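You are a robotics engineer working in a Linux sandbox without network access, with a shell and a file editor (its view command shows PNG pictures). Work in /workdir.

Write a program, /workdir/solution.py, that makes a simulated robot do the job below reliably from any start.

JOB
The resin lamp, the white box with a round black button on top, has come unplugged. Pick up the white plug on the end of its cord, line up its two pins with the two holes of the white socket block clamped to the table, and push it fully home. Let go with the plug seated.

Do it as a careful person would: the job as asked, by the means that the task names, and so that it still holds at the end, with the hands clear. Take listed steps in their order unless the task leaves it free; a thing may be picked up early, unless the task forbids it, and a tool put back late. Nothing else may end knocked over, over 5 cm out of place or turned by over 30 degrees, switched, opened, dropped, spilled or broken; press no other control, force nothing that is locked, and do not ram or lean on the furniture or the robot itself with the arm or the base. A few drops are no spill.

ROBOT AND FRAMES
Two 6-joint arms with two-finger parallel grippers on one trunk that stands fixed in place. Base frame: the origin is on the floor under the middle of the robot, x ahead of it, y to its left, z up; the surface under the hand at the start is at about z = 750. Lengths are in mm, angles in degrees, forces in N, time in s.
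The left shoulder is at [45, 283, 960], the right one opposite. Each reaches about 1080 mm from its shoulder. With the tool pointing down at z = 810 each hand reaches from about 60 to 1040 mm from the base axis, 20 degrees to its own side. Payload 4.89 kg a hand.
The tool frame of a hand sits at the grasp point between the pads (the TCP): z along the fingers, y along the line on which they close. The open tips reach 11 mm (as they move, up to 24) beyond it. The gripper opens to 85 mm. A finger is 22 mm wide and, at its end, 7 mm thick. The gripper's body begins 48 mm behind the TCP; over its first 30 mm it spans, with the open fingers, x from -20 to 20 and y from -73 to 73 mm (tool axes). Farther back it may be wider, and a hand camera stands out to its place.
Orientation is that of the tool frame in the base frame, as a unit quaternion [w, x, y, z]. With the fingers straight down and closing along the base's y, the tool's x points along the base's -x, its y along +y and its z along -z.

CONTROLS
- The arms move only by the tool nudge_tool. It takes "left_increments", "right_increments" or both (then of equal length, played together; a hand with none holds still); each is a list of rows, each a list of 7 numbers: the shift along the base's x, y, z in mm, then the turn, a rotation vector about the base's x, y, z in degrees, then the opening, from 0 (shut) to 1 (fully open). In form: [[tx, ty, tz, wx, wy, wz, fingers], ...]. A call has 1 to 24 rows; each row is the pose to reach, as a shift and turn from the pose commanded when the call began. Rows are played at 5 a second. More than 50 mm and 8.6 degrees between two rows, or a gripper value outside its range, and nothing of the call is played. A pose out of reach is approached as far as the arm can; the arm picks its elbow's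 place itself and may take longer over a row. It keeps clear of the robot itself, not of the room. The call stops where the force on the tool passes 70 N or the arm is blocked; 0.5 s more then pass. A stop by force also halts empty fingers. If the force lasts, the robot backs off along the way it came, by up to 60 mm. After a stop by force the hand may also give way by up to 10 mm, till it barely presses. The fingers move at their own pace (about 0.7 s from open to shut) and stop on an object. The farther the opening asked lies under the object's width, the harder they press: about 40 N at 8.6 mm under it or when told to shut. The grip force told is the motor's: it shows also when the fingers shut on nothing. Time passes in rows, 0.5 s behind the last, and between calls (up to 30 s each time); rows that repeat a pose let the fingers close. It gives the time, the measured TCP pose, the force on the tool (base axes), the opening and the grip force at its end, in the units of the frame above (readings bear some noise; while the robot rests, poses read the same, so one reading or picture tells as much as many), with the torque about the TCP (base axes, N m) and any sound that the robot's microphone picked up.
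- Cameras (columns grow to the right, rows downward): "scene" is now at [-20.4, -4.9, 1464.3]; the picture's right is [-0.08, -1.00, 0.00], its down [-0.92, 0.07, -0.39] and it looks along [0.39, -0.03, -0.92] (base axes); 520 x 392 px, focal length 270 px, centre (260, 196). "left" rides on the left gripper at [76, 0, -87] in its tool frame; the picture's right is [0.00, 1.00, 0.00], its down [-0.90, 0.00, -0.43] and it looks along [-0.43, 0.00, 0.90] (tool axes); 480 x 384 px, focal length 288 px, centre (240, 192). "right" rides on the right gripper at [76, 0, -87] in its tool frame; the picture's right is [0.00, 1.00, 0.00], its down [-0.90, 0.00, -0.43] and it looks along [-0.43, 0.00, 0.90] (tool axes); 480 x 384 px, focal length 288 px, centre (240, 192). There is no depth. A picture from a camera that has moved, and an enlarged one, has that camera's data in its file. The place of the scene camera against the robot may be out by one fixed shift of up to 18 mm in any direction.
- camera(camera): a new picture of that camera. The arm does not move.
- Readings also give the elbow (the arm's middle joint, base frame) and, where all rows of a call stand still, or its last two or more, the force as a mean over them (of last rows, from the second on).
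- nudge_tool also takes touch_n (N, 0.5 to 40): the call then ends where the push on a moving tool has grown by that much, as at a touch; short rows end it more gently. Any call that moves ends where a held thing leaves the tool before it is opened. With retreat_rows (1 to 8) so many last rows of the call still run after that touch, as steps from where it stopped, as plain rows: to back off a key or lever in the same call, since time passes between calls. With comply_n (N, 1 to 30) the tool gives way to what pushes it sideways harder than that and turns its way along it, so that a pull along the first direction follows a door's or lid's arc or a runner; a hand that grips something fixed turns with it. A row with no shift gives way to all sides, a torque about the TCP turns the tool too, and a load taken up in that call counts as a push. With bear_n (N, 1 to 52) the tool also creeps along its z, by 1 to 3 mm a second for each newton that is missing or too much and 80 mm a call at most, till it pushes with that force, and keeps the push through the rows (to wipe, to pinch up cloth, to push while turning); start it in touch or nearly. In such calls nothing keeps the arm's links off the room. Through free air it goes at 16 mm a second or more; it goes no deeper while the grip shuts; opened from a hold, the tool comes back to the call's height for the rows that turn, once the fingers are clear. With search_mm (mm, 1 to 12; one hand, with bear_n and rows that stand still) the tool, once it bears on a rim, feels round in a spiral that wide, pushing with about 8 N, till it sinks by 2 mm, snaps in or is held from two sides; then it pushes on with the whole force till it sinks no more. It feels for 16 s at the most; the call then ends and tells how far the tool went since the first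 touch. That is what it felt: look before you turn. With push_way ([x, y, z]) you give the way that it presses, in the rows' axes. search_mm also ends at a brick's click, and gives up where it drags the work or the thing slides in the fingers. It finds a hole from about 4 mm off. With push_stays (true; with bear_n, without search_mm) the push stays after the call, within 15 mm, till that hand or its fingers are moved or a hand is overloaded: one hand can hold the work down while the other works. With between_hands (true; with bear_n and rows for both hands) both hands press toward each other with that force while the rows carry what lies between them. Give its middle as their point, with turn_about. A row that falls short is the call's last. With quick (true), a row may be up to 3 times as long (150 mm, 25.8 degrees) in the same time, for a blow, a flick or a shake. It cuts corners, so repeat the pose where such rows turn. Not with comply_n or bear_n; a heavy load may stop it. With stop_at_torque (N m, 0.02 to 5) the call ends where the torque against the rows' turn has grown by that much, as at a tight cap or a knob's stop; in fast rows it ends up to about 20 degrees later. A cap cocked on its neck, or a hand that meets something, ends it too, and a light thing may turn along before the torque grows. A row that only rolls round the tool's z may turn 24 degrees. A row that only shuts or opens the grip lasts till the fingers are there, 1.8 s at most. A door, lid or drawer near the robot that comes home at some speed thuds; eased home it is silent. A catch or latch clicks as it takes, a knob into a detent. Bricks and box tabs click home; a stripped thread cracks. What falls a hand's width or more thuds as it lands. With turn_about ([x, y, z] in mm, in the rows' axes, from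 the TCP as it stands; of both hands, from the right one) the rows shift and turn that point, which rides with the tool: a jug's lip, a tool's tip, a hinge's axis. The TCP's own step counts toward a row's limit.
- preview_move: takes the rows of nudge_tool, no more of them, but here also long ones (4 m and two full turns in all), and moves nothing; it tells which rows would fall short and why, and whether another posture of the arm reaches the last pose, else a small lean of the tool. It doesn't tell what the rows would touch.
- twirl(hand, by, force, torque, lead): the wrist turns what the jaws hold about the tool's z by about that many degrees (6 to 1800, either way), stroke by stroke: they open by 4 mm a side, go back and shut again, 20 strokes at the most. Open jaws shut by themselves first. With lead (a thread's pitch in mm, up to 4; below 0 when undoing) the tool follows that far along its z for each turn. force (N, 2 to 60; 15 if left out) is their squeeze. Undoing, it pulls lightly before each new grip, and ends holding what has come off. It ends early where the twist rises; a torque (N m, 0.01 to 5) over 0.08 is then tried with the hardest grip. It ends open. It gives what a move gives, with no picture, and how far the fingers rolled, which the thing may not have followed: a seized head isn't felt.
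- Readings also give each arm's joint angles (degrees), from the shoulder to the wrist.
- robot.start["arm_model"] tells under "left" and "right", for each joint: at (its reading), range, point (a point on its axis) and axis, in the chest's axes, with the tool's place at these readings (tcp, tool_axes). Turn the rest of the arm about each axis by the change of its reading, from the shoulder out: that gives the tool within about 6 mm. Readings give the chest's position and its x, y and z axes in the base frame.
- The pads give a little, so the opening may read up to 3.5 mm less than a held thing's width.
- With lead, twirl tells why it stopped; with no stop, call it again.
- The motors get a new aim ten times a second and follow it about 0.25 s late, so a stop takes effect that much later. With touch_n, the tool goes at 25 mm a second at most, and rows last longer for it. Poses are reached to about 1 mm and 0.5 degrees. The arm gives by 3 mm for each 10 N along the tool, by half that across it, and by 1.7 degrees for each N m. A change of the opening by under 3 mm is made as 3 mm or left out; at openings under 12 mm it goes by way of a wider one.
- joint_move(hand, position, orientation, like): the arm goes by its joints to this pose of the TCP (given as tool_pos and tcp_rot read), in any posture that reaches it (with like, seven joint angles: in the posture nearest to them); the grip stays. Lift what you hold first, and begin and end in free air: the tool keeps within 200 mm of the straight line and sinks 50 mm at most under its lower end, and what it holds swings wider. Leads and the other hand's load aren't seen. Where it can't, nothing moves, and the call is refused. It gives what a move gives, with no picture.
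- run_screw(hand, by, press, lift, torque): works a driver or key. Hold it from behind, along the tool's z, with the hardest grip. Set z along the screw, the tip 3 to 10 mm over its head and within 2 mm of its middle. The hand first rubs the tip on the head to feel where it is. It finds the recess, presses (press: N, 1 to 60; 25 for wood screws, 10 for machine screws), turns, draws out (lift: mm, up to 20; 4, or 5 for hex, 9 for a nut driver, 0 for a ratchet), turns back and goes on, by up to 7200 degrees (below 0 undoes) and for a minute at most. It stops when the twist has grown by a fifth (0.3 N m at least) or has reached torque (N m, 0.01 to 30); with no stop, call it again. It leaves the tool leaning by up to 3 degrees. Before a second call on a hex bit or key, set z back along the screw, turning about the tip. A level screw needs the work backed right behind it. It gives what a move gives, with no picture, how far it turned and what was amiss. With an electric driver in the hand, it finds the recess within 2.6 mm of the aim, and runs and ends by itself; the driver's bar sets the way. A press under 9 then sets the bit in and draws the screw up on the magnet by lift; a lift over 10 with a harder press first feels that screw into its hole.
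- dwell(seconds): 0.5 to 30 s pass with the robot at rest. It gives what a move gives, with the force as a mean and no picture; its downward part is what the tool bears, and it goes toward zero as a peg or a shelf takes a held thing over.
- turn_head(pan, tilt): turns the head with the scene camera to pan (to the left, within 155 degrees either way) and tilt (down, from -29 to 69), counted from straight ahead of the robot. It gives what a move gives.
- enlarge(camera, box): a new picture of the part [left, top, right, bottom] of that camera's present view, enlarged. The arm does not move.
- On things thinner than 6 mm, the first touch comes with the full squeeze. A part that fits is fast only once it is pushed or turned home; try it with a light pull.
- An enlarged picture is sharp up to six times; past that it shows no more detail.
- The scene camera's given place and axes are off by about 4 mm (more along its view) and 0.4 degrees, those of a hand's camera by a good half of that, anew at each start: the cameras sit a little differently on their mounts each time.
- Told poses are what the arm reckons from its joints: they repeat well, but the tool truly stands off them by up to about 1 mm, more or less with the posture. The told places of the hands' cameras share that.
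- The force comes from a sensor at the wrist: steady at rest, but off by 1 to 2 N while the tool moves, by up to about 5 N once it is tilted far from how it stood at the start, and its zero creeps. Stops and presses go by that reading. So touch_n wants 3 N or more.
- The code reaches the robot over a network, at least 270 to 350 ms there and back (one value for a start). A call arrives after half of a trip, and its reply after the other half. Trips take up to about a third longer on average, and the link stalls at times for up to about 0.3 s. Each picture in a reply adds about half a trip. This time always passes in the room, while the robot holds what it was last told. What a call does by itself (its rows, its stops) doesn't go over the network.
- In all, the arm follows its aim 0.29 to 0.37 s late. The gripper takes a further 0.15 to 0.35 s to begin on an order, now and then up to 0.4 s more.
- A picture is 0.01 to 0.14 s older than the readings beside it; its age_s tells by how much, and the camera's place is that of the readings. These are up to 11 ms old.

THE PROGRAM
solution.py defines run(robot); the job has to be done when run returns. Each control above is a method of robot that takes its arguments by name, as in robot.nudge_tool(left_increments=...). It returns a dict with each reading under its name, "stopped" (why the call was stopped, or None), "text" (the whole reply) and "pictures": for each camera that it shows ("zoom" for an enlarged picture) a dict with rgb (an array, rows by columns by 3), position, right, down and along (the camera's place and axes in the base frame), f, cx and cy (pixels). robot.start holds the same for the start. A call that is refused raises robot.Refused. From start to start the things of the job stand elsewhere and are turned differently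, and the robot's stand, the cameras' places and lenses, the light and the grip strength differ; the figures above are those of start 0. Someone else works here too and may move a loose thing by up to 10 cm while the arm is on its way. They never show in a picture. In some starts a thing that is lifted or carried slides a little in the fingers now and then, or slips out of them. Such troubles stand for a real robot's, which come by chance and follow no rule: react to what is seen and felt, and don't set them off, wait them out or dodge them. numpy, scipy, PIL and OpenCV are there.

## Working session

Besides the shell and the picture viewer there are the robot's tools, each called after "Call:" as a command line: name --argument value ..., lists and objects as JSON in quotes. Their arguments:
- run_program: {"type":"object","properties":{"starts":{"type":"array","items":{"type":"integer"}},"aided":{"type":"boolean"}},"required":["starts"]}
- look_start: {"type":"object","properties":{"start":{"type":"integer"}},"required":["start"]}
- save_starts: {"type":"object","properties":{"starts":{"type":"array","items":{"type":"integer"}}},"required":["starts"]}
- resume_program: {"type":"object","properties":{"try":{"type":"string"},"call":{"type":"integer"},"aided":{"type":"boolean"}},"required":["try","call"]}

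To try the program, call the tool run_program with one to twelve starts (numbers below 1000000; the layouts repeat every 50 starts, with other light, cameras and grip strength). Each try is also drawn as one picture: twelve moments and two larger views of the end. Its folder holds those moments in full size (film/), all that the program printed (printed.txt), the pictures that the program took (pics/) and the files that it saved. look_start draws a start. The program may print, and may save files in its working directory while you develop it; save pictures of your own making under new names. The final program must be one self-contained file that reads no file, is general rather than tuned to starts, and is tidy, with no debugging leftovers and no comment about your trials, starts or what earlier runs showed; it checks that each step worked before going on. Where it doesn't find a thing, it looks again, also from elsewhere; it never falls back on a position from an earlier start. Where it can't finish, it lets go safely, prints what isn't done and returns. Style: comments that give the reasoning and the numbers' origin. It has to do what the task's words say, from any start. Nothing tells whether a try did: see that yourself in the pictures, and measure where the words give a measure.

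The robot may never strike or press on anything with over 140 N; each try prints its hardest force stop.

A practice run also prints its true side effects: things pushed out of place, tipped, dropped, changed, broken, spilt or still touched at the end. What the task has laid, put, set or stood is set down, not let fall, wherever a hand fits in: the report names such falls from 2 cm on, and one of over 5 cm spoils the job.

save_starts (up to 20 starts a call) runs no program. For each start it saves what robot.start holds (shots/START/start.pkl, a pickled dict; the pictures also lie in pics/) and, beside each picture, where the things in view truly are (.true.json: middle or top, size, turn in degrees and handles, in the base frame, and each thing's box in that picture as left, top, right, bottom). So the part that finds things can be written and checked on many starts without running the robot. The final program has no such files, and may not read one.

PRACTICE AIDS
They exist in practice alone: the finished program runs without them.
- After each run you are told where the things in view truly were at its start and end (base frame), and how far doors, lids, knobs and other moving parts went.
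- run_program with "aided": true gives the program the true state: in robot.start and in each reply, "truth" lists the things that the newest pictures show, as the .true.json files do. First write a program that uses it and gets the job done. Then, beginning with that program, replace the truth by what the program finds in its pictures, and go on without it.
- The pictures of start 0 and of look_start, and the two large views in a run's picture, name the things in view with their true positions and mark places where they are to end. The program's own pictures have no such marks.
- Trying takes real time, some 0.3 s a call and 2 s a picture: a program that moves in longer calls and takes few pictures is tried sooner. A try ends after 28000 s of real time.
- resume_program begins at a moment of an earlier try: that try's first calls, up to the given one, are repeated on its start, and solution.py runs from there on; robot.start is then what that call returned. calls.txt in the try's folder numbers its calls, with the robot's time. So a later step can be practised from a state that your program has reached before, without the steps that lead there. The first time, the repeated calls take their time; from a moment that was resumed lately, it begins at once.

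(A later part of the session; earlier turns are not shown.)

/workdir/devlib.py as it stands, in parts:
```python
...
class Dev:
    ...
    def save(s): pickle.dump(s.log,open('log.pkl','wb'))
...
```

```bash
cd /workdir && sed -n 480,940p solution.py
```

```text
            normal = side * unit(np.cross(axis, eye - touch))
            touch = np.sign(normal) * inner + ROUNDING * normal
        points.append(touch[:, None] + along[:, None] * inner * axis)
    pixels = view.project(np.einsum("nij,enkj->neki", turns, np.array(points)) + centre)
    side = pixels[:, :, -1] - pixels[:, :, 0]
    direction = np.round(np.arctan2(-side[..., 0], side[..., 1]) / np.pi * EDGE_DIRECTIONS).astype(int)
    length = np.linalg.norm(side, axis=2)
    return ((pixels - view.project(centre)).reshape(len(turns), -1, 2),
            np.repeat(direction % EDGE_DIRECTIONS, len(along), 1),
            np.repeat(length / length.sum(1, keepdims=True), len(along), 1) / len(along))


def rough_poses(views, centres, turns, count):
    """Of all these places and turns of the body, the few distinct ones that match the edges best."""
    middle = centres.mean(0)
    score = np.zeros((len(centres), len(turns)))
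    for view in views:
        pixel = 1.2 * view.scale(middle)
        maps = edge_maps(view, pixel)
        offsets, direction, weight = body_edges(view, middle, turns)
        for row, centre in zip(score, centres):
            at = (view.project(centre) + offsets * (view.scale(centre) / view.scale(middle))) / pixel + 1
            u, v = (np.clip(at[..., k].astype(int), 0, maps.shape[2 - k] - 1) for k in (0, 1))
            row += (maps[direction, v, u] * weight).sum(1)
    found = []
    for index in np.argsort(-score, axis=None)[:600]:
        i, j = np.unravel_index(index, score.shape)
        # The bare body looks the same after a half turn about any of its axes.
        if all(np.linalg.norm(centres[i] - pose.p) > 5 or np.abs((turns[j] * pose.R).sum(0)).min() < 0.95
               for pose in found):
            found.append(Pose(centres[i], turns[j]))
            if len(found) == count:
                break
    return found


@functools.lru_cache(maxsize=None)
def all_turns(step):
    """The body's turns, about step degrees apart, without those that look alike."""
    turns = []
    for tilt in np.arange(0, 90.1, step):
        for way in circle(tilt, max(1, round(360 * np.sin(np.radians(tilt)) / step))):
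            turns += [turn(way) @ turn(spin * Z) for spin in np.arange(0, 180, step)]
    return np.array(turns)


def by_whiteness(views, centres):
    """These places, first those where the body's core is white, and its surroundings least so, in all views."""
    score = 0
    for view in views:
        shrink = 1.5 * view.scale(centres.mean(0))
        white = cv2.resize(whiteness(view), None, fx=1 / shrink, fy=1 / shrink, interpolation=cv2.INTER_AREA)
        lump = disc_mean(white, 0, 19 / 1.5) - 0.7 * disc_mean(white, 25 / 1.5, 31 / 1.5)
        score = score + ndimage.map_coordinates(lump, (view.project(centres) / shrink).T[::-1], order=1)
    return centres[np.argsort(-score)]


def find_body(views, centres):
    """The body's pose at one of these places, and its support."""
    centres = by_whiteness(views, centres)
    # Whiteness is a quick guide on the table, but none where the plug lies on something white.
    for part in (centres[:250], centres[:3000]):
        body, support = best_of(fit(body_outline, pose, views, (4, 3, 2, 1.5, 0.8), FREE)
                                for pose in rough_poses(views, part, all_turns(15), 5))
        if support > SURE_SUPPORT:
            break
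    return body, support


def find_plug(views, guess, table_z):
    """The plug's pose from close pictures taken from several sides, and its support."""
    line = np.arange(-20, 21, 2.5)
    body, _ = find_body(views, guess + grid(line, line, np.arange(-28, 29, 4)))
    # Sleeve and pins tell the body's four look-alike turns apart; and the pins cannot be under the table.
    poses = [body] + [body @ Pose(np.zeros(3), turn(180 * axis)) for axis in (X, Y, Z)]
    poses = [pose for pose in poses if pose(PLUG_POINTS)[:, 2].min() > table_z - 5] or poses
    plug, _ = best_of(fit(whole_outlines, pose, views, (0.8, 0.6), FREE) for pose in poses)
    # Each view is judged by itself, as the arm's error of up to a millimetre differs between them.
    arm_error = [0.7, 0.7, 0.7, 0.5, 0.5, 0.5]
    return plug, np.mean([fit(plug_outlines, plug, [view], (1.2, 0.8, 0.6), arm_error)[1] for view in views])


def find_held_plug(views, expected, axes):
    """The pose of a plug that may have slid or turned in the fingers, and its support; axes are the tool's."""
    def fitted(guess):
        return fit(held_outlines, guess, views, (4, 3, 2, 1.2, 0.8), [3, 3, 3, 6, 6, 6])

    nearby = fitted(expected)
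    if nearby[1] > SURE_SUPPORT:
        return nearby
    # Flat pads let it shift only along their faces, and turn only about the line between them.
    line = np.arange(-14, 15, 2)
    slid = [expected.moved(axes @ shift) for shift in grid(line[1::3], (0,), line[1::3])]
    turned = rough_poses(views, expected.p + grid(line, (0,), line) @ axes.T,
                         turn(grid(np.arange(-72, 73, 6)) * axes[:, 1]) @ expected.R, 4)
    jumps = [found for found in map(fitted, slid + turned) if found[1] > GOOD_SUPPORT]
    # In a single view the body pitched one way looks much like the body pitched the other way.
    # So the farther off a fit lies, the better it has to be: by 0.05 for 10 mm, 0.1 for 40 degrees.
    doubt = 0.005, 0.0025 / len(views)
    return max([nearby, *jumps], key=lambda found: found[1] - np.dot(doubt, found[0].gap(expected)))


# ---------------------------------------------------------------- the cord

CORD_RADIUS = 3.5                    # measured in close-ups
CORD_STEP = 6.0                      # short enough to follow its tightest bend


def cord_likeness(views, socket, points, ways):
    """From 0 to 1: how well the views show a white line through each point along its way."""
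    likeness, looks = [], 0
    for view in views:
        pixels = view.project(points)
        across = unit(view.project(points + ways) - pixels)[:, ::-1] * [1, -1] * view.scale(points)[:, None]
        offsets = CORD_RADIUS * np.array([-1.7, -0.5, 0, 0.5, 1.7])
        white = sample(view.log, pixels[:, None] + offsets[:, None] * across[:, None]).min(2)
        sight = unit(view.camera.p - points)
        shown = view.shows(pixels, 6) & (clearance(socket, points + grid((12, 24, 36))[:, None] * sight).min(0) > 0)
        likeness.append(shown * np.clip((white[:, 1:4].mean(1) - white[:, ::4].max(1)) / 0.25, 0, 1))
        looks = looks + shown
    # The best view is left out: alone it would agree with every point on its ray.
    return (np.sum(likeness, 0) - np.max(likeness, 0)) / np.maximum(looks - 1, 2)


def follow_cord(views, socket, plug):
    """Points along the cord from the plug on, as far as it shows (a beam search in space)."""
    bends = np.concatenate([np.zeros((1, 3)), circle(0.25, 6), circle(0.55, 12)])
    # The cord mostly leaves the sleeve straight on, but it may be kinked there, even backward.
    ways = unit(np.delete(grid(*[(-1, 0, 1)] * 3), 13, 0))
    paths, ways, scores = np.tile(plug(CORD_END), (len(ways), 1, 1)), ways @ plug.R.T, -0.5 * (1 + ways[:, 1])
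    best, best_score = paths[0], 0.0
    for _ in range(55):              # 330 mm, a little more than the cord's length
        side = unit(np.cross(ways, Z + 0.01 * X))
        ways = unit(ways[:, None] + bends[:, :1] * side[:, None]
                    + bends[:, 1:2] * np.cross(ways, side)[:, None]).reshape(-1, 3)
        paths = np.repeat(paths, len(bends), 0)
        ends = paths[:, -1] + CORD_STEP * ways
        # A step pays if a quarter of the views agree; bends and climbs cost a little.
        scores = ((scores[:, None] - 0.7 * (bends ** 2).sum(1)).ravel() - 0.3 * ways[:, 2] ** 2
                  + cord_likeness(views, socket, ends, ways) - 0.25)
        scores[(clearance(socket, ends) < 0) | (ends[:, 2] > socket.p[2] + 80)] = -np.inf
        # The search must not run back along the same stretch; heights are seen half as well as places.
        scores[(np.linalg.norm((paths[:, :-4] - ends[:, None]) * [1, 1, 0.5], axis=2) < 10).any(1)] = -np.inf
        order = np.argsort(-scores)
        _, first = np.unique((ends[order] / 2.5).round(), axis=0, return_index=True)
        keep = order[np.sort(first)[:200]]
        paths, ways, scores = np.concatenate([paths, ends[:, None]], 1)[keep], ways[keep], scores[keep]
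        if scores[0] > best_score:
            best, best_score = paths[0], scores[0]
        elif scores[0] < best_score - 3:
            break
    return best


def runs_under_block(views, socket):
    """Whether the cord is caught under the block: a white line then meets its foot at a steep angle."""
    wall = box_points(*SOCKET_BOXES[1], 2)
    foot = wall[np.abs(wall[:, 2] + FACE_HEIGHT - CORD_RADIUS) < 1]
    ways = np.concatenate([unit(circle(1, 24) + rise * Z) for rise in (0, 0.3)])
    foot, ways = np.repeat(foot, len(ways), 0), np.tile(ways, (len(foot), 1))
    steep = box_distance(foot + 20 * ways, *SOCKET_BOXES[1]) > 12
    likeness = [cord_likeness(views, socket, socket(foot + out * ways), ways @ socket.R.T) for out in range(5, 22, 4)]
    # A cord shows all along the line, a chance edge only in part: so the poorest three of five points count.
    return np.sort(likeness, 0)[:3].mean(0)[steep].max() > 0.45


# ---------------------------------------------------------------- the hand and the room round it

def tip_reach(width):
    """How far the finger tips reach beyond the TCP: 11 mm open, 24.5 shut, on an arc between."""
    return 24.5 - 13.3 * (width / 85) ** 2.7


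def finger_boxes(width):
    """Both fingers in the tool frame, measured in side views: pad, its back, knuckle, links."""
    y, tip = width / 2, tip_reach(width)
    right = np.array([((-11, y, tip - 38), (11, y + 7, tip)),
                      ((-7.5, y + 7, tip - 44), (7.5, y + 13.5, tip - 6)),
                      ((-15, y - 4, tip - 58), (15, y + 33, tip - 43)),
                      ((-18, y / 2, -55), (18, min(y + 40, 75), tip - 58)),
                      ((-18, 10, -90), (18, 72, -55))])
    left = right.copy()
    left[:, :, 1] = -right[:, ::-1, 1]
    return [*right, *left]


HAND_BOXES = (((-18, -42, -97), (18, 42, -48)),          # palm
              ((58, -13, -112), (96, 13, -76)),          # camera
              ((-56, -15, -120), (-33, 15, -80)),        # cable box
              ((-42, -42, -200), (42, 42, -97)))         # body and wrist


@functools.lru_cache(maxsize=None)
def hand_points(width):
    """Points on the hand, dense on the fingers, which come closest to things."""
    boxes = [(box, 4 if box[1][2] > 0 else 7) for box in finger_boxes(width)]
    return np.concatenate([box_points(*box, step) for box, step in boxes + [(box, 12) for box in HAND_BOXES]])


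def agreement(views, centre, reach, step):
    """For each point of a level square: how well the views agree on the pattern there, up to 1."""
    total = squares = looks = 0
    for view in views:
        plan, shown, _ = view.plan(view.log, centre, reach, step)
        pattern = plan - cv2.GaussianBlur(plan, (0, 0), 1.6)
        contrast = np.sqrt(cv2.blur((pattern ** 2).sum(2), (5, 5)) + (0.5 * view.grain) ** 2 + 0.01 ** 2)
        shown = cv2.erode(shown.astype(np.uint8), np.ones((7, 7), np.uint8))
        pattern *= (shown / contrast)[..., None]
        total, squares, looks = total + pattern, squares + pattern ** 2, looks + shown
    # The mean correlation of all pairs of views; fewer than four views count for less.
    return cv2.blur((total ** 2 - squares).sum(2), (5, 5)) / np.maximum(looks * (looks - 1.0), 10)


class Room:
    """What stands round the plug, other than its cord and the socket block.

    Pictures from several places agree on an edge only at its true height. All
    under such an edge is taken as solid.
    """

    REACH, STEP = 150.0, 2.0

    def __init__(self, views, socket, plug, cord):
        line = np.arange(-self.REACH, self.REACH + 1, self.STEP)
        levels = np.arange(0, 170, 2 * self.STEP)
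        middle = np.append(plug.p[:2], socket.p[2] - FACE_HEIGHT)
        score = np.array([agreement(views, middle + z * Z, self.REACH, self.STEP) for z in levels])
        heights = levels[score.argmax(0)]
        tops = (middle + grid(line, line, (0,))).reshape(*heights.shape, 3) + heights[..., None] * Z
        # Bright things smear out by about 12 mm. Specks of a few cells are chance matches.
        known = np.min([KDTree(cord).query(tops)[0] - CORD_RADIUS, clearance(socket, tops),
                        box_distance(plug.inverse()(tops), *PLUG_BOX)], 0)
        found = (score.max(0) > 0.45) & (known > 12) & (np.abs(tops - middle)[..., :2].max(2) < self.REACH - 9)
        patches = ndimage.label(found, np.ones((3, 3)))[0]
        found &= np.bincount(patches.ravel())[patches] >= 8
        self.tops = tops[found]
        self.corner, self.cell = middle - self.REACH * (X + Y), self.STEP * np.array([1, 1, 2])
        solid = levels <= np.where(found, heights, 0)[..., None]
        self.distances = ndimage.distance_transform_edt(~solid, self.cell)

    def clearance(self, points):
        return ndimage.map_coordinates(self.distances, ((points - self.corner) / self.cell).T, order=0, cval=60)


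# ---------------------------------------------------------------- moving and looking

WRIST_RANGE = 166.0      # the last joint turns 175 degrees either way from the arm's heading; less a margin
FULL_OPENING = 85.0


class Trouble(Exception):
    """A step did not work out; the text says which."""


def tool_axes(angles):
    """The tool's axes from its lean (x and y of a rotation vector) and its spin about the vertical."""
    return turn(angles * (X + Y)) @ turn(angles * Z) @ DOWN


def enlarged(robot, camera, view, point, reach):
    """A close picture of all within reach of a point; view is the camera as it stands."""
    half = np.clip(reach * view.scale(point) / view.size[1], 1 / 12, 0.5) * view.size    # sharp up to six times
    low = np.clip(view.project(point) - half, 0, view.size - 2 * half)
    box = [int(round(edge)) for edge in (*low, *(low + 2 * half))]
    return View(robot.enlarge(camera=camera, box=box)["pictures"]["zoom"], view.mount)


class Hand:
    """One arm with its gripper and its camera."""

    def __init__(self, robot, side):
        self.robot, self.side = robot, side
        self.shoulder = np.array([45.0, 283.0 if side == "left" else -283.0, 960.0])     # from the task sheet
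        self.read(robot.start)
        self.opening = self.width
        self.view = View(robot.start["pictures"][side], np.zeros(6))
        self.camera = self.pose.inverse() @ self.view.told

    def read(self, reply):
        w, x, y, z = reply[self.side + "_tcp_rot"]
        self.pose = Pose(np.array(reply[self.side + "_tool_pos"], float),
                         Rotation.from_quat([x, y, z, w]).as_matrix())
        self.force = np.array(reply[self.side + "_ft_force"], float)
        self.width = reply[self.side + "_gripper_width"]
        self.stopped = reply["stopped"]
        self.blocked = "blocked" in (self.stopped or "")     # the arm itself has met something

    def facing(self, point):
        """The arm's heading when the hand is at a point."""
        return heading(point - self.shoulder)

    def angles(self, pose):
        """The inverse of tool_axes, with the spin counted the way that the wrist can turn."""
        lean = -uprighting(-pose.R[:, 2])
        spin = heading((turn(-lean) @ pose.R @ DOWN)[:, 0])
        return lean + (self.facing(pose.p) + wrap(spin - self.facing(pose.p))) * Z

    def can_spin_to(self, pose):
        return abs(self.angles(pose)[2] - self.facing(pose.p)) < WRIST_RANGE

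    def line(self, start, end, pivot=np.zeros(3), step=40.0):
        """Poses after start up to end, with the tool's point pivot on a straight line."""
        first, last = self.angles(start), self.angles(end)
        way = end(pivot) - start(pivot)
        angle = abs(last[2] - first[2]) + np.linalg.norm(last[:2] - first[:2])
        count = int(max(np.linalg.norm(way) / step, angle / 7.5)) + 1    # a row may take 50 mm and 8.6 degrees
        poses = []
        for share in np.arange(1, count + 1) / count:
            axes = tool_axes(first + share * (last - first))
            poses.append(Pose(start(pivot) + share * way - axes @ pivot, axes))
        return poses

    def rows(self, poses):
        """A call's rows for these poses. They count from the measured pose, so errors don't add up."""
        rows, last = [], np.zeros(3)
        for pose in poses:
            vector = turn_vector(pose.R @ self.pose.R.T)
            # Past half a turn the shortest rotation vector flips over: go on the same way round instead.
            last = min(vector, vector - 360 * unit(vector), key=lambda way: np.linalg.norm(way - last))
            rows.append([*map(float, pose.p - self.pose.p), *map(float, last), min(self.opening / FULL_OPENING, 1.0)])
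        return {self.side + "_increments": rows}

    def play(self, poses, **options):
        self.read(self.robot.nudge_tool(**self.rows(poses), **options))

    def can_reach(self, target):
        """Whether the arm gets to a pose from above: near the trunk it cannot lean every way."""
        before = target.moved(-60 * target.R[:, 2])
        # Every sixth pose of the way makes sure that the wrist is turned the right way round.
        way = self.line(self.pose, before.moved(100 * Z))[::-6][::-1]
        return "short" not in self.robot.preview_move(**self.rows([*way, before, target]))["text"]

    def move(self, target, pivot=np.zeros(3), step=40.0, **options):
        """Go straight to a pose, and tell whether the tool got there."""
        poses = self.line(self.pose, target, pivot, step)
        for first in range(0, len(poses), 21):       # 21 rows turn by less than half a turn
            rows = poses[first:first + 21]
            self.play(rows + rows[-1:], **options)   # the repeated row lets the arm catch up
            distance, angle = self.pose.gap(rows[-1])    # the arm gives by up to 3 mm for 10 N
            if self.stopped or distance > 5 or angle > 3:
                return False
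        return True

    def grip(self, opening):
        self.opening = opening
        self.play([self.pose])

    def wide_view(self):
        picture = self.robot.camera(camera=self.side)["pictures"][self.side]
        return View(picture, self.view.mount).hide(self.pose, finger_boxes(self.width))

    def close_view(self, point, reach):
        self.view.told = self.pose @ self.camera
        return enlarged(self.robot, self.side, self.view, point, reach)


# ---------------------------------------------------------------- choosing a grasp

# Costs only rank the options. A millimetre off the middle of the plug costs about 1, a cord
# that doubles back 70, and setting the plug down to take it anew 150, as does a likely touch.

# tool: the tool's pose in the plug's frame; width: of what the pads hold; opening: on the way in.
Grasp = namedtuple("Grasp", "tool width opening cost")
# pick: the tool's pose; goal: where the plug is to go; seat: whether that is the socket.
Plan = namedtuple("Plan", "grasp pick goal seat")

HOVER = 4.0              # the pins' tips over the face before they go in
EASY_DEPTH = 12.0        # so far the pins go in with a light push
MOST_LEAN = 42.0         # beyond this the knuckles come lower than the finger tips


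def holds():
    """Ways to hold the body: the width held, the point between the tips, the turn from upright, the cost."""
    # Across the two flat sides.
    for shift, pitch, depth in grid((0, -7, 7), np.arange(-180, 180, 10), (6, 1)):
        axes = turn(pitch * X) @ turn(90 * Z)
        cost = abs(shift) + 0.2 * min(abs(pitch), 60) + 3 * (6 - depth)
        yield 2 * BODY[0], shift * Y - depth * axes[:, 2], axes, cost
    # Across front and back, 1 mm clear of the sleeve: for a plug that lies on its side or close to something.
    for side, tilt in grid((1, -1), np.arange(-30, 211, 15)):
        axes = turn(side * tilt * Y)
        depth = 8 - tilt / 3 * (0 < tilt < 45)       # keeps the pad's corner over the body's underside
        beside = side * np.sign(90 - tilt) * (SLEEVE_RADIUS + 12) * axes[:, 0] - depth * axes[:, 2]
        over = (SLEEVE_RADIUS + 1) * axes[:, 2]
        tips = CORD_END * Z + (over if abs(tilt - 90) <= 45 else beside)
        yield 2 * BODY[1], tips, axes, 8 + 0.3 * min(abs(tilt), 60)


def grasps():
    """Each hold with the hand either way round, and opened amply or barely."""
    for (width, tips, axes, cost), spin, (room, more) in itertools.product(
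            holds(), (0, 180), ((22, 0), (14, 4), (8, 12))):
        tool = Pose(tips + tip_reach(width) * axes[:, 2], axes @ turn(spin * Z) @ DOWN)
        yield Grasp(tool, width, width + room, cost + more)


def plug_over(socket, cord_side, gap):
    """The plug lined up with the holes, its cord toward cord_side * x, its body this far over the face."""
    return socket @ Pose((BODY[2] + gap) * Z, turn(90 * cord_side * Z))


def lean_of(pose):
    return np.degrees(np.arccos(np.clip(-pose.R[2, 2], -1, 1)))


class Planner:
    """Chooses how to take the plug and which way round to put it in."""

    def __init__(self, hand, socket, plug, plug_views, socket_views):
        self.hand, self.socket, self.plug = hand, socket, plug
        self.cord = cord = follow_cord(plug_views + socket_views, socket, plug)
        self.room = Room(plug_views, socket, plug, cord)
        # The whole cord is 310 mm long. The block may pin it down, which leaves a third of it free.
        cut_short = len(cord) * CORD_STEP < 220
        self.caught = (np.linalg.norm(plug.p - socket.p) < 200
                       and (cut_short or runs_under_block(plug_views + socket_views, socket)))
        self.loose = not (self.caught or cut_short)      # free, and seen all the way to the lamp
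        # How far the cord leaves the plug to the left of the straight way to its other end.
        bearings = np.degrees(np.unwrap(np.arctan2(*(cord - plug.p).T[1::-1])))
        self.bulge = bearings[0] - bearings[-1]
        self.spot = self.free_spot()
        self.out_of_reach = []

    def turning_cost(self, pick, place, goal):
        """A free cord is to leave the plug within a right angle of the way to the lamp.

        With more it has to double back: it then tugs at the lamp and may get under
        the plug. Beyond a half turn it is wound into a loop.
        """
        spin = self.hand.angles(place)[2] - self.hand.angles(pick)[2]
        swing = wrap(heading(self.cord[-1] - goal.p) - heading(self.cord[-1] - self.plug.p))
        wound = abs(self.bulge + spin - swing)
        return 0.02 * abs(spin) + 70 * (wound > 90) + 150 * (wound > 180) if self.loose else 0.1 * abs(spin)

    def crowding_cost(self, grasp, tool):
        """Grows as the hand, coming in along its fingers, nears things; infinite where it meets table or block."""
        open_ = hand_points(grasp.opening)
        points = np.concatenate([hand_points(grasp.width), open_, open_ - 20 * Z, open_ - 40 * Z])
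        gap = clearance(self.socket, tool(points)).min()
        if gap < 2:
            return np.inf
        # Tall things stand close to the camera and are placed less well: the hand's upper part gets 6 mm more.
        near = self.room.clearance(tool(points)) - 6 * (points[:, 2] < -55)
        touching = (near < 3).sum()
        return 3 * max(7 - gap, 0) + 4 * max(12 - near.min(), 0) + 150 * (touching > 0) + 8 * np.sqrt(touching)

    def handling_cost(self, plan):
        """For what is in the hand's way where it takes the plug and, if on the table, where it leaves it."""
        cord = plan.pick.inverse()(self.cord[2:])
        half, tip = plan.grasp.opening / 2, tip_reach(plan.grasp.width)
        # Cord that a finger meets is pushed aside. Between the pads it is pinched; and where
        # it arches high over the plug, a finger may come down inside the arch and get hooked.
        zones = [(8, box) for box in finger_boxes(plan.grasp.opening)]
        zones += [(25, ((-11, -half, -40), (11, half, tip))), (25, ((-11, -half - 20, -97), (11, half + 20, -40)))]
        on_cord = sum(cost * (box_distance(cord, *box) < CORD_RADIUS).sum() for cost, box in zones)
        leaving = 0 if plan.seat else self.crowding_cost(plan.grasp, plan.goal @ plan.grasp.tool)
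        return on_cord + self.crowding_cost(plan.grasp, plan.pick) + leaving

    def seating_options(self, grasp, pick):
        """The ways round that the plug can go into the socket from this grasp, each with its cost."""
        for cord_side in (1, -1) if self.loose else (1,):
```

```bash
cd /workdir && sed -n 940,1392p solution.py
```

```text
        for cord_side in (1, -1) if self.loose else (1,):
            goal = plug_over(self.socket, cord_side, PIN_LENGTH - EASY_DEPTH)
            place = goal @ grasp.tool
            # A hand that leans by over 30 degrees pushes poorly, and one that leans by over
            # 15 to the right comes between the plug and the other hand's camera.
            if lean_of(place) < 31 and place.R[1, 2] < 0.27 and self.hand.can_spin_to(place):
                yield 0.5 * lean_of(place) + self.turning_cost(pick, place, goal), goal, True

    def free_spot(self):
        """A place on the table near the plug, with room round it and within a caught cord's reach."""
        line = np.arange(-100, 101, 10)
        spots = self.plug.p * (X + Y) + grid(line, line, (self.socket.p[2] - FACE_HEIGHT + 5,))
        local = self.socket.inverse()(spots)
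        # The block sits at the table's edge: behind its middle there is no table.
        room = np.min([box_distance(local, *SOCKET_BOXES[1]), self.room.clearance(spots), local[:, 0]], 0)
        stretch = np.maximum(np.linalg.norm(local[:, :2] - [45, 0], axis=1) - 65, 0) * self.caught
        return spots[np.argmax(np.minimum(room, 60) - stretch - 0.2 * np.linalg.norm(spots - self.plug.p, axis=1))]

    def righting_options(self, grasp, pick):
        """The plug set down at the free spot, as upright as this grasp allows and with a free cord unwound."""
        righting = uprighting(self.plug.R[:, 2])
        spin = np.clip(-self.bulge, -120, 120) if self.loose else 0
        if abs(self.hand.angles(pick)[2] + spin - self.hand.facing(self.spot)) > WRIST_RANGE - 20:
            return
        for share in np.linspace(1, 0.2, 9):
            axes = turn(spin * Z) @ turn(share * righting) @ self.plug.R
            goal = Pose(self.spot - (PLUG_POINTS @ axes[2]).min() * Z, axes)
            if lean_of(goal @ grasp.tool) < MOST_LEAN:
                yield 150 + (1 - share) * np.linalg.norm(righting), goal, False

    def plan(self, failed):
        """The cheapest plan whose pick is unlike the tool poses that failed before."""
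        options = []
        for grasp in grasps():
            pick = self.plug @ grasp.tool
            if lean_of(pick) < MOST_LEAN and self.hand.can_spin_to(pick):
                cost = grasp.cost + 0.3 * lean_of(pick) + sum(
                    40 * (distance < 15 and angle < 15) for distance, angle in map(pick.gap, failed))
                options += [(cost + more, Plan(grasp, pick, goal, seat)) for more, goal, seat in
                            (*self.seating_options(grasp, pick), *self.righting_options(grasp, pick))]
        # Best first: the dearer checks are made only on an option that still leads the queue.
        queue = [(cost, number, False, plan) for number, (cost, plan) in enumerate(options)]
        heapq.heapify(queue)
        while queue and queue[0][0] < np.inf:
            cost, number, priced, plan = heapq.heappop(queue)
            place = plan.goal @ plan.grasp.tool
            if not priced:
                heapq.heappush(queue, (cost + self.handling_cost(plan), number, True, plan))
            elif (clearance(self.socket, place(hand_points(plan.grasp.opening))).min() > 1
                  and self.in_reach(plan.pick.moved(-5 * Z)) and self.in_reach(place.moved(-12 * Z))):
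                return plan
        raise Trouble("there is no room for the hand round the plug")

    def in_reach(self, tool):
        """Ask the robot, unless a pose much like this one was out of its reach."""
        if any(distance < 30 and angle < 6 for distance, angle in map(tool.gap, self.out_of_reach)):
            return False
        if not self.hand.can_reach(tool):
            self.out_of_reach.append(tool)
            return False
        return True

    def sweeps_clear(self, start, end, held):
        """Whether the held plug and the hand pass the table and the block between two poses of the plug."""
        points = np.concatenate([held(PLUG_POINTS), hand_points(self.hand.width)])
        tools = self.hand.line(start @ held.inverse(), end @ held.inverse(), held(CORD_END), 6)
        # What is closer than 3 mm to begin with must just not come closer still.
        least = np.minimum(clearance(self.socket, (start @ held.inverse())(points)) - 0.5, 3)
        return all((clearance(self.socket, tool(points)) > least).all() for tool in tools)

    def route(self, held, hover, higher):
        """The plug's poses on its way to the holes. The cord must not get tight or lie over the face."""
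        plug = self.hand.pose @ held

        def level_with(pose, other):
            return pose.moved((other(PLUG_POINTS)[:, 2].min() - pose(PLUG_POINTS)[:, 2].min()) * Z)

        if not self.caught:
            # Turn the plug in the air beside the block, where the cord can swing round, then come in with
            # the cord trailing. Stay high enough to lift it off the block and to pass over what is on the way.
            behind = -hover.R[:, 1]
            to_lamp = unit((self.cord[-1] - hover.p) * (X + Y))
            aside = 90 * behind if behind @ self.socket.R[:, 0] > 0 else 30 * to_lamp
            tops = self.room.tops
            in_way = KDTree(np.linspace(plug.p, hover.p + aside, 30)[:, :2]).query(tops[:, :2])[0] < 40
            height = np.clip(tops[in_way, 2].max(initial=0) + 10 - self.socket.p[2], 35, 65)
            stage = hover.moved(aside + (height + higher) * Z)
            return level_with(plug, stage), stage, hover.moved(6 * Z)
        # Little cord is free. So stay low, and keep the cord's end over the place where it comes out.
        stage = hover.moved(26 * self.socket.R[:, 0] + 2 * Z)
        line = np.arange(-48, 49, 8)
        tools = [self.hand.pose] + self.hand.line(self.hand.pose, stage @ held.inverse())
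        lifted = [level_with(tool @ held, stage) for tool in tools[:len(tools) // 2:2]]
        ways = [pose.moved((stage(CORD_END) - pose(CORD_END)) * (X + Y) + shift)
                for pose in lifted for shift in grid(line, line, (0,))]
        # The stiff cord runs straight on for a little way from the sleeve.
        ways.sort(key=lambda way: np.linalg.norm(way(CORD_END - 12 * Y) - stage(CORD_END) * (X + Y) - TABLE_Z * Z))
        clear = (way for way in ways if self.sweeps_clear(plug, way, held) and self.sweeps_clear(way, stage, held))
        return next(clear, lifted[0]), stage


# ---------------------------------------------------------------- the job

SURVEY_HEIGHT = 205.0    # of the TCP over the table: the tips pass well over the clay roller, 135 mm high
TOUCH = 6.0              # a moving tool's force reading is off by up to 2 N, a tilted one's by up to 5
HOME_PUSH = 40.0         # a push fit takes up to 30 N; the rest is for friction and the reading's error
HOME_GAP = 1.2           # the side view tells the gap under the plug to about half of this
ATTEMPTS = 12            # setting the plug down to take it anew uses up one as well


class Job:
    def __init__(self, robot):
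        self.robot = robot
        self.hand, self.observer = Hand(robot, "left"), Hand(robot, "right")
        self.socket, self.socket_views = None, []
        self.held = None                 # the plug's pose in the tool frame, while it is held
        self.watching = False            # whether the right hand is at its post beside the socket
        self.last_seen = []              # the plug's last known place, once there is one
        self.spot = None                 # where the plug can be set down
        self.stuck = False               # whether it is in the holes but won't go home
        self.failed = []                 # tool poses of picks that are not to be repeated

    # ------------------------------------------------------------ getting about

    def rise(self, hand, height=SURVEY_HEIGHT):
        if hand.pose.p[2] < TABLE_Z + height - 5:
            hand.move(hand.pose.moved((TABLE_Z + height - hand.pose.p[2]) * Z))

    def travel(self, hand, target):
        """To a pose by way of the free air over the bench."""
        self.rise(hand)
        above = target.moved(max(TABLE_Z + SURVEY_HEIGHT - target.p[2], 0) * Z)
        return hand.move(above) and (above.p[2] == target.p[2] or hand.move(target, step=15, touch_n=TOUCH))

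    def park_observer(self):
        """Out to the right, clear of the left arm and of the head's view."""
        if self.watching:                # first back along the fingers: up from the lamp, away from the other arm
            self.observer.move(self.observer.pose.moved(-120 * self.observer.pose.R[:, 2]))
        self.watching = False
        self.observer.move(Pose(self.observer.shoulder + [360, -320, 120], DOWN))

    def post_observer(self):
        """Put the right camera 330 mm beside the socket and 22 degrees up: it sees under the plug from there."""
        if not self.watching:
            along = turn(-22 * X) @ Y
            camera = Pose(self.socket.p + 20 * Z - 330 * along, np.stack([-X, np.cross(X, along), along], 1))
            self.watching = True
            if not self.travel(self.observer, camera @ self.observer.camera.inverse()):
                raise Trouble("the right hand did not get to where it sees the socket")

    def circle_round(self, point, reach, step):
        """Wide and close pictures of a point from four sides: the camera sits 76 mm off the tool's axis."""
        hand = self.hand
        way = 1 if hand.angles(hand.pose)[2] < hand.facing(point) else -1
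        wide, close = [], []
        for spin in range(-135, 136, step):
            axes = tool_axes((hand.facing(point) + way * spin) * Z)
            self.travel(hand, Pose(np.append(point[:2], TABLE_Z + SURVEY_HEIGHT), axes))
            wide.append(hand.wide_view())
            if spin % 90:
                close.append(hand.close_view(point, reach))
        return wide, close

    # ------------------------------------------------------------ finding things

    def measure_socket(self, guess):
        """Fit the socket and the left camera's mount together; whether that worked."""
        wide, close = self.circle_round(guess, 60, 90)
        faces = [face for face in (find_face(view, guess, 35) for view in close) if face]
        if not faces:
            return False
        # The camera's error turns with the hand, so the views err to all sides of the true place.
        face = Pose(np.median([face.p for face in faces], 0), faces[0].R)
        # The socket is level. Its height and the camera's cannot be told apart, so the table's settles it.
        socket, support = fit_mount(close, short_end_forward(face, wide), [5, 5, 0.8, 0.01, 0.01, 5])
        if support < GOOD_SUPPORT:
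            self.hand.view.mount[:] = 0
            return False
        self.socket, self.socket_views = socket, wide
        return True

    def find_socket(self):
        """Look for it from the head; failing that, with the head turned and the left arm out of the way."""
        for head in (None, (0, 60), (30, 60), (-30, 60), (0, 45)):
            if head:
                self.robot.turn_head(pan=head[0], tilt=head[1])
                self.travel(self.hand, Pose(self.hand.shoulder + [430, 200, 120], DOWN))
            scene = View(self.robot.camera(camera="scene")["pictures"]["scene"], np.zeros(6))
            for guess in socket_candidates(scene)[:3]:
                face = find_face(enlarged(self.robot, "scene", scene, guess, 90), guess, 50)
                if face and self.measure_socket(face.p):
                    return
        raise Trouble("the socket was not found")

    def likeliest_place(self, overview, rejected):
        """Look closely at each place where the plug may be; the one that looks most like it, or None."""
        line = np.arange(-30, 31, 2.5)
        # On the white block the plug makes no white lump of its own.
        on_block = self.socket(grid((-35, 15), (-22, 22), (20,)))
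        best, best_support = None, 0.65
        for guess in (*self.last_seen, *plug_candidates(overview, self.socket), *on_block):
            if (np.abs(overview.project(guess) - overview.centre) < overview.size / 2 - 15).all():
                body, support = find_body([self.hand.close_view(guess, 60)], guess + grid(line, line, (-10, 10)))
                if support > SURE_SUPPORT:
                    return body.p
                if support > best_support and all(np.linalg.norm(body.p - place) > 40 for place in rejected):
                    best, best_support = body.p, support
        return best

    def find_plug(self):
        """The plug's pose and the wide pictures of its surroundings."""
        hand = self.hand
        rejected = []
        # The lean turns the camera downward. The fingers hide the far side, so it stands well forward.
        lookouts = self.socket([(280, -60, 0), (120, -60, 0), (330, -200, 0), (200, 120, 0), (280, -60, 0)])
        for spot in (*(place + 120 * X for place in self.last_seen), *lookouts):
            self.travel(hand, Pose(np.append(spot[:2], TABLE_Z + 340), tool_axes(25 * Y)))
            overview = hand.wide_view()
            guess = self.likeliest_place(overview, rejected)
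            if guess is not None:
                wide, close = self.circle_round(guess, 55, 45)
                plug, support = find_plug(close, guess, self.socket.p[2] - FACE_HEIGHT)
                if support > GOOD_SUPPORT:
                    self.last_seen = [plug.p]
                    return plug, wide + [overview]
                rejected.append(guess)
        raise Trouble("the plug was not found")

    def socket_pair(self, plug):
        """Close pictures of a plug at the socket from both hands, each camera set true on the ring and the holes."""
        own, side = self.hand.close_view(plug.p - 5 * Z, 44), self.observer.close_view(self.socket.p + 22 * Z, 48)
        fingers = self.hand.pose, finger_boxes(self.hand.width)
        # The left camera's mount is known; what is left is the arm's own error of up to a millimetre.
        own.mount = own.mount.copy()
        fit(socket_outlines, self.socket, [own.hide(*fingers).hide(plug, [(-BODY, BODY)])], (2, 1.2, 0.8),
            FIXED, [0.7, 0.7, 0.7, 0.05, 0.05, 0.05])
        own.unhidden[:] = 1
        fit_mount([side.hide(*fingers)], self.socket, FIXED)
        return [own, side]

    def check_grip(self, grasp):
        """Measure anew how the plug sits in the fingers: it may slide, or turn between the pads."""
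        hand = self.hand
        if hand.width < grasp.width - 6:     # the pads' give accounts for 3.5 mm at most
            self.held = None
            raise Trouble("the plug slipped out of the fingers")
        expected = hand.pose @ self.held
        views = self.socket_pair(expected) if self.watching else [hand.close_view(expected.p - 3 * Z, 40)]
        plug, support = find_held_plug(views, expected, hand.pose.R)
        if support < 0.5:
            raise Trouble("the plug does not sit in the fingers as it should")
        self.held, self.last_seen = hand.pose.inverse() @ plug, [plug.p]

    # ------------------------------------------------------------ handling the plug

    def pick_up(self, plug, plan):
        """Come down along the fingers from 60 mm off, and close them on the plug."""
        hand, grasp = self.hand, plan.grasp
        hand.opening = grasp.opening
        self.failed.append(plan.pick)        # till it has worked
        if not self.travel(hand, plan.pick.moved(-60 * plan.pick.R[:, 2])):
            raise Trouble("the hand did not get over the plug")
        # Someone may have moved the plug meanwhile.
        view = hand.close_view(plug.p, 45).hide(hand.pose, finger_boxes(hand.width))
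        seen, support = fit(plug_outlines, plug, [view], (3, 2, 1.2, 0.8), [1.5, 1.5, 0.5, 1, 1, 2])
        if support < POOR_SUPPORT or seen.gap(plug)[0] > 4:
            raise Trouble("the plug does not show where it was")
        if not hand.move(seen @ grasp.tool, step=10, touch_n=TOUCH):
            raise Trouble("the hand met something on the way to the plug")
        hand.grip(0)
        # The 7 mm cord between a pad and the plug reads as 3.5 more, since the pads give.
        if not -5 < hand.width - grasp.width < 3:
            raise Trouble("the fingers did not close on the plug alone")
        self.held = hand.pose.inverse() @ seen
        self.check_grip(grasp)
        # A pick that only rights the plug stays on the list: it may fall back as it lay.
        if plan.seat:
            self.failed.pop()

    def bring(self, plug, grasp, most=10.0):
        """Move the held plug to a pose, its cord's end in a straight line, and check the grip."""
        target = plug @ self.held.inverse()
        # To follow such a turn the hand would have to lie down, with its wrist among the things on the bench.
        if lean_of(target) > MOST_LEAN + 5:
            raise Trouble("the plug has turned too far in the fingers")
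        arrived = self.hand.move(target, pivot=self.held(CORD_END), step=15, touch_n=most)
        if self.hand.blocked:
            raise Trouble("the arm met something")
        self.check_grip(grasp)
        return arrived

    def carry(self, plan, planner):
        """Bring the plug near the holes. Where it is held back, measure the grip and go on from there."""
        hover = plan.goal.moved((EASY_DEPTH + HOVER) * Z)
        # A free cord may drag the lamp along; a caught one is stiff, and takes a firmer pull to bend.
        for number, force in enumerate((14, 14, 20, 20) if planner.caught else (7, 7, 7, 10)):
            if all(self.bring(pose, plan.grasp, force) for pose in planner.route(self.held, hover, 15 * number)):
                break
        else:
            raise Trouble("the cord or something else held the plug back")
        self.post_observer()
        self.check_grip(plan.grasp)

    def line_up(self, plan):
        """Move the pins over the holes till both cameras agree that they are there."""
        hover = plan.goal.moved((EASY_DEPTH + HOVER) * Z)
        for _ in range(5):
            self.bring(hover, plan.grasp, 14)
            plug = self.hand.pose @ self.held
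            # The holes are 0.5 mm wider in radius than the pins, whose tips taper by another 1.2 mm.
            if np.linalg.norm((plug(PIN_MIDDLE) - hover(PIN_MIDDLE))[:2]) < 0.8 and plug.gap(hover)[1] < 2:
                return

    def gap_under(self, plug):
        """How far the plug's body is from the face; infinite unless its pins are in the holes."""
        tips, middle = self.socket.inverse()(plug([PIN_MIDDLE, -BODY[2] * Z]))
        return middle[2] if tips[2] < -2.5 and np.linalg.norm(tips[:2]) < 8 else np.inf

    def push(self, force, **options):
        self.hand.play([self.hand.pose] * 8, bear_n=force, push_way=[0, 0, -1], **options)

    def insert(self, plan):
        """Feel the pins into the holes, and push as far as this grasp allows."""
        hand = self.hand
        for _ in range(3):
            self.line_up(plan)
            hand.move(hand.pose.moved(-(HOVER + EASY_DEPTH) * Z), step=2, touch_n=7)
            self.check_grip(plan.grasp)
            if self.gap_under(hand.pose @ self.held) == np.inf:      # the pins stand on the face or on the rims
                self.push(15, search_mm=4)
                self.check_grip(plan.grasp)
            if self.gap_under(hand.pose @ self.held) < np.inf:
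                return self.push(HOME_PUSH)
            hand.move(hand.pose.moved(HOVER * Z))
        raise Trouble("the pins did not go into the holes")

    def let_go(self, opening):
        """Open the fingers and draw them back along their length."""
        hand = self.hand
        hand.grip(opening)
        self.held = None
        hand.move(hand.pose.moved(-45 * hand.pose.R[:, 2]), step=15)

    def set_down(self):
        """Take the held plug to the free spot, lower it till it stands on something, and let go."""
        hand = self.hand
        points = hand.pose(self.held(PLUG_POINTS))
        across = (self.spot - points.mean(0)) * (X + Y)
        if np.linalg.norm(across) > 15:
            lifted = hand.pose.moved(max(self.socket.p[2] + 8 - points[:, 2].min(), 0) * Z)
            if hand.move(lifted, step=15, touch_n=20):
                hand.move(lifted.moved(across), step=15, touch_n=10)
        # A taut cord going slack feels like a touch too, so go on till the plug is down or is borne up.
        for _ in range(6):
            points = hand.pose(self.held(PLUG_POINTS))
            if clearance(self.socket, points).min() < 1.5 or hand.force[2] > 7:
                break
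            drop = points[:, 2].min() - (self.socket.p[2] - FACE_HEIGHT)
            if not hand.move(hand.pose.moved(-(drop + 2) * Z), step=5, touch_n=5) and hand.blocked:
                break
        self.let_go(hand.width + 16)

    def seen_gap(self, goal):
        """Look from the side at the plug in the socket, with the left hand off it."""
        self.post_observer()
        views = [view.hide(self.hand.pose, finger_boxes(self.hand.width)) for view in self.socket_pair(goal)]
        plug, support = best_of(fit(plug_outlines, goal.moved(gap * Z), views, (3, 2, 1.2, 0.8), [1, 1, 3, 3, 3, 2])
                                for gap in np.arange(0, PIN_LENGTH, 4))
        return self.gap_under(plug) if support > POOR_SUPPORT else np.inf

    def press_home(self, gap):
        """Push on the plug's back with the shut finger tips."""
        hand = self.hand
        top = self.socket((gap + 2 * BODY[2] + tip_reach(0)) * Z)
        axes = tool_axes((-180 if hand.angles(hand.pose)[2] < -90 else 0) * Z)
        hand.opening = 0
        hand.move(Pose(top + 25 * Z, axes))
        hand.move(Pose(top - 4 * Z, axes), step=3, touch_n=5)
        self.push(HOME_PUSH)
        hand.move(Pose(top + 50 * Z, axes), step=15)
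        hand.grip(60)

    def settle(self, plug):
        """With the fingers off the plug, look whether it is home, and press on it if it isn't."""
        for presses in range(3):
            gap = self.seen_gap(plug_over(self.socket, -np.sign(plug.R[:, 1] @ self.socket.R[:, 0]), 0))
            if gap == np.inf:
                raise Trouble("the plug did not stay in the socket")
            if gap < HOME_GAP:
                return
            if presses < 2:
                self.press_home(gap)
        self.stuck = True
        raise Trouble("the plug did not go fully home")

    def attempt(self):
        """One go from looking for the plug to letting go of it; whether it is then home."""
        plug, views = self.find_plug()
        in_socket = self.gap_under(plug) < np.inf
        if self.stuck or not in_socket:
            planner = Planner(self.hand, self.socket, plug, views, self.socket_views)
            plan, self.spot = planner.plan(self.failed), planner.spot
            self.pick_up(plug, plan)
            self.stuck = False
            if in_socket:                    # draw it straight out first
                self.bring(plug.moved((PIN_LENGTH + HOVER) * Z), plan.grasp, 30)
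            if not plan.seat:                # it lies badly: put it down better, and take it anew
                self.bring(plug.moved(25 * Z), plan.grasp)
                self.bring(plan.goal.moved(25 * Z), plan.grasp)
                self.set_down()
                return False
            self.carry(plan, planner)
            self.insert(plan)
            self.let_go(plan.grasp.opening)
            plug = plan.goal
        self.settle(plug)
        return True

    def back_off(self):
        """Leave the plug standing somewhere, and take both hands away."""
        hand = self.hand
        self.park_observer()             # close by, it would bar some of the left hand's moves
        if self.held is not None:
            self.set_down()
        elif hand.pose.p[2] < TABLE_Z + 130:
            self.let_go(max(hand.opening, hand.width + 12))
        self.rise(hand)

    def do(self):
        self.park_observer()
        self.find_socket()
        for _ in range(ATTEMPTS):
            try:
                if self.attempt():
                    return
            except (Trouble, self.robot.Refused) as trouble:
                print(f"Starting over: {trouble}.")
            self.back_off()
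            self.hand.opening = FULL_OPENING
        raise Trouble("all attempts are used up")


def run(robot):
    job = Job(robot)
    try:
        job.do()
        print("The plug is home.")
    except (Trouble, robot.Refused) as trouble:
        print(f"The plug is not home in the socket: {trouble}.")
    try:
        job.back_off()
    except robot.Refused as trouble:
        print(f"The hands are not clear: {trouble}.")
```

View /workdir/runs/034_start68038/film.png

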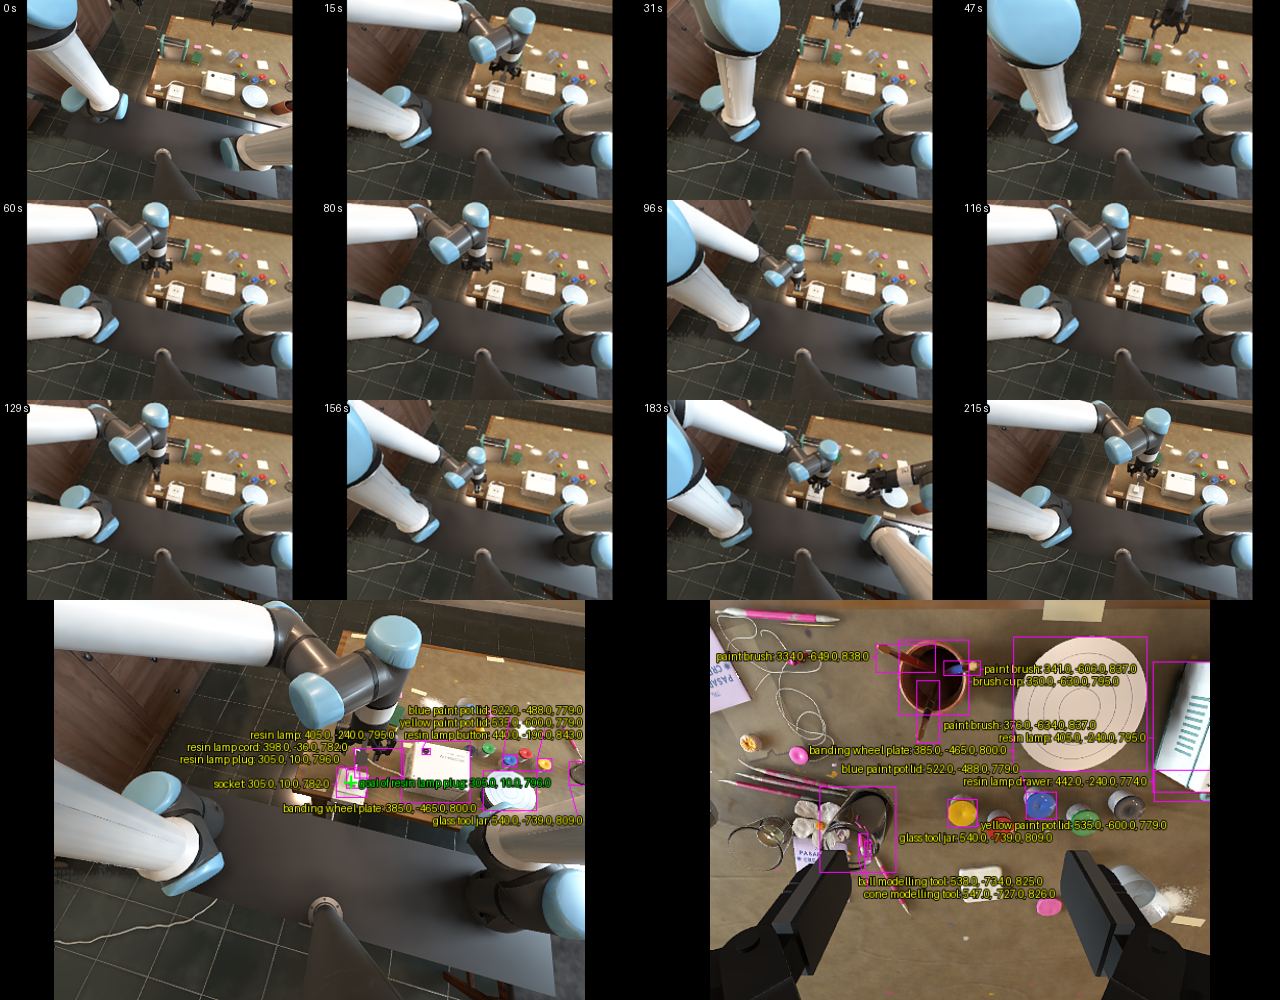

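View /workdir/runs/034_start61025/film.png

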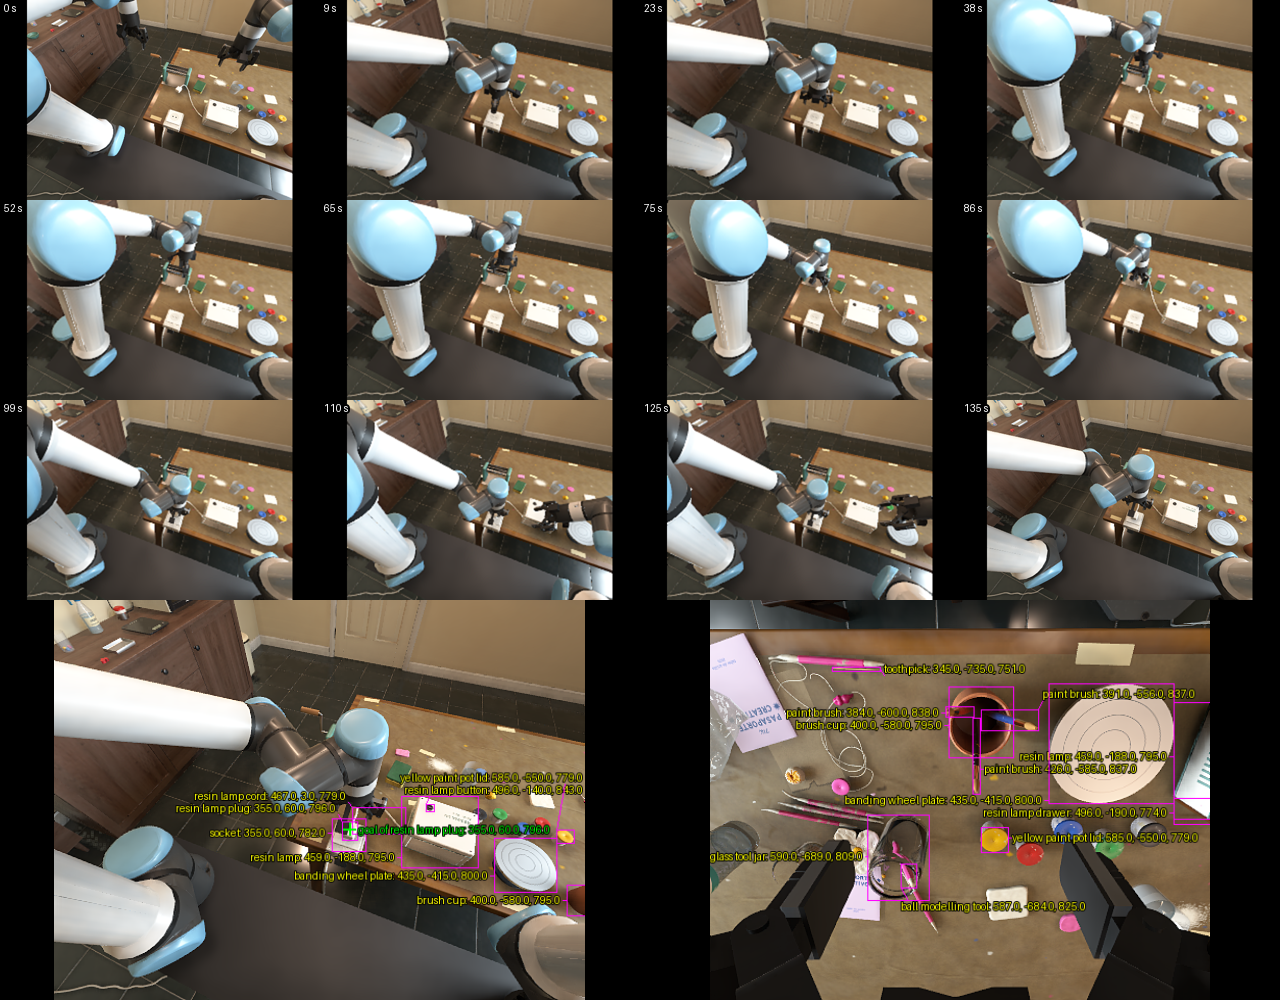

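```bash
cd /workdir && cat runs/034_start68038/printed.txt; cut -c1-150 runs/034_start68038/calls.txt | sed -n 40,75p; ls runs/034_start68038/pics | tail -60 | grep png | tr '\n' ' '; cp solution.py solution_final_034.py.bak
```

```text
Starting over: the plug slipped out of the fingers.
The plug is home.
40 66.6 s nudge_tool
41 67.0 s camera
42 67.5 s enlarge
43 70.3 s nudge_tool
44 70.7 s camera
45 73.5 s nudge_tool
46 73.9 s camera
47 74.4 s enlarge
48 80.5 s preview_move
49 80.9 s preview_move
50 84.8 s nudge_tool
51 90.0 s nudge_tool
52 90.3 s enlarge
53 94.1 s nudge_tool
54 96.0 s nudge_tool
55 96.3 s enlarge
56 98.7 s nudge_tool
57 100.2 s nudge_tool
58 101.8 s nudge_tool
59 103.7 s nudge_tool
60 105.5 s nudge_tool
61 109.5 s nudge_tool
62 109.9 s camera
63 110.5 s enlarge
64 115.8 s nudge_tool
65 116.1 s camera
66 116.7 s enlarge
67 119.5 s nudge_tool
68 119.9 s camera
69 122.7 s nudge_tool
70 123.1 s camera
71 123.6 s enlarge
72 126.2 s nudge_tool
73 126.6 s camera
74 129.3 s nudge_tool
75 129.7 s camera
057_left.png 058_zoom.png 065_zoom.png 069_zoom.png 078_left.png 079_zoom.png 082_left.png 083_zoom.png 085_left.png 088_left.png 089_zoom.png 091_left.png 094_left.png 095_zoom.png 097_left.png 100_left.png 101_zoom.png 107_zoom.png 111_zoom.png 113_zoom.png 116_zoom.png 118_zoom.png 122_zoom.png 123_zoom.png 125_zoom.png 126_zoom.png 128_zoom.png 129_zoom.png 134_zoom.png 135_zoom.png 
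```

```bash
cd /workdir && python - <<'E'
import glob,os
from PIL import Image, ImageDraw
runs=sorted(glob.glob('runs/034_start*'))
W,H=320,256
im=Image.new('RGB',(4*W,3*H))
for i,r in enumerate(runs):
    z=sorted(glob.glob(r+'/pics/*_zoom.png'))[-1]
    p=Image.open(z).convert('RGB').resize((W,H))
    ImageDraw.Draw(p).text((4,4),r.split('start')[1],fill=(255,255,0))
    im.paste(p,((i%4)*W,(i//4)*H))
os.makedirs('pics',exist_ok=True)
im.save('pics/final_034_sides.png')
E
```

```text
(no output)
```

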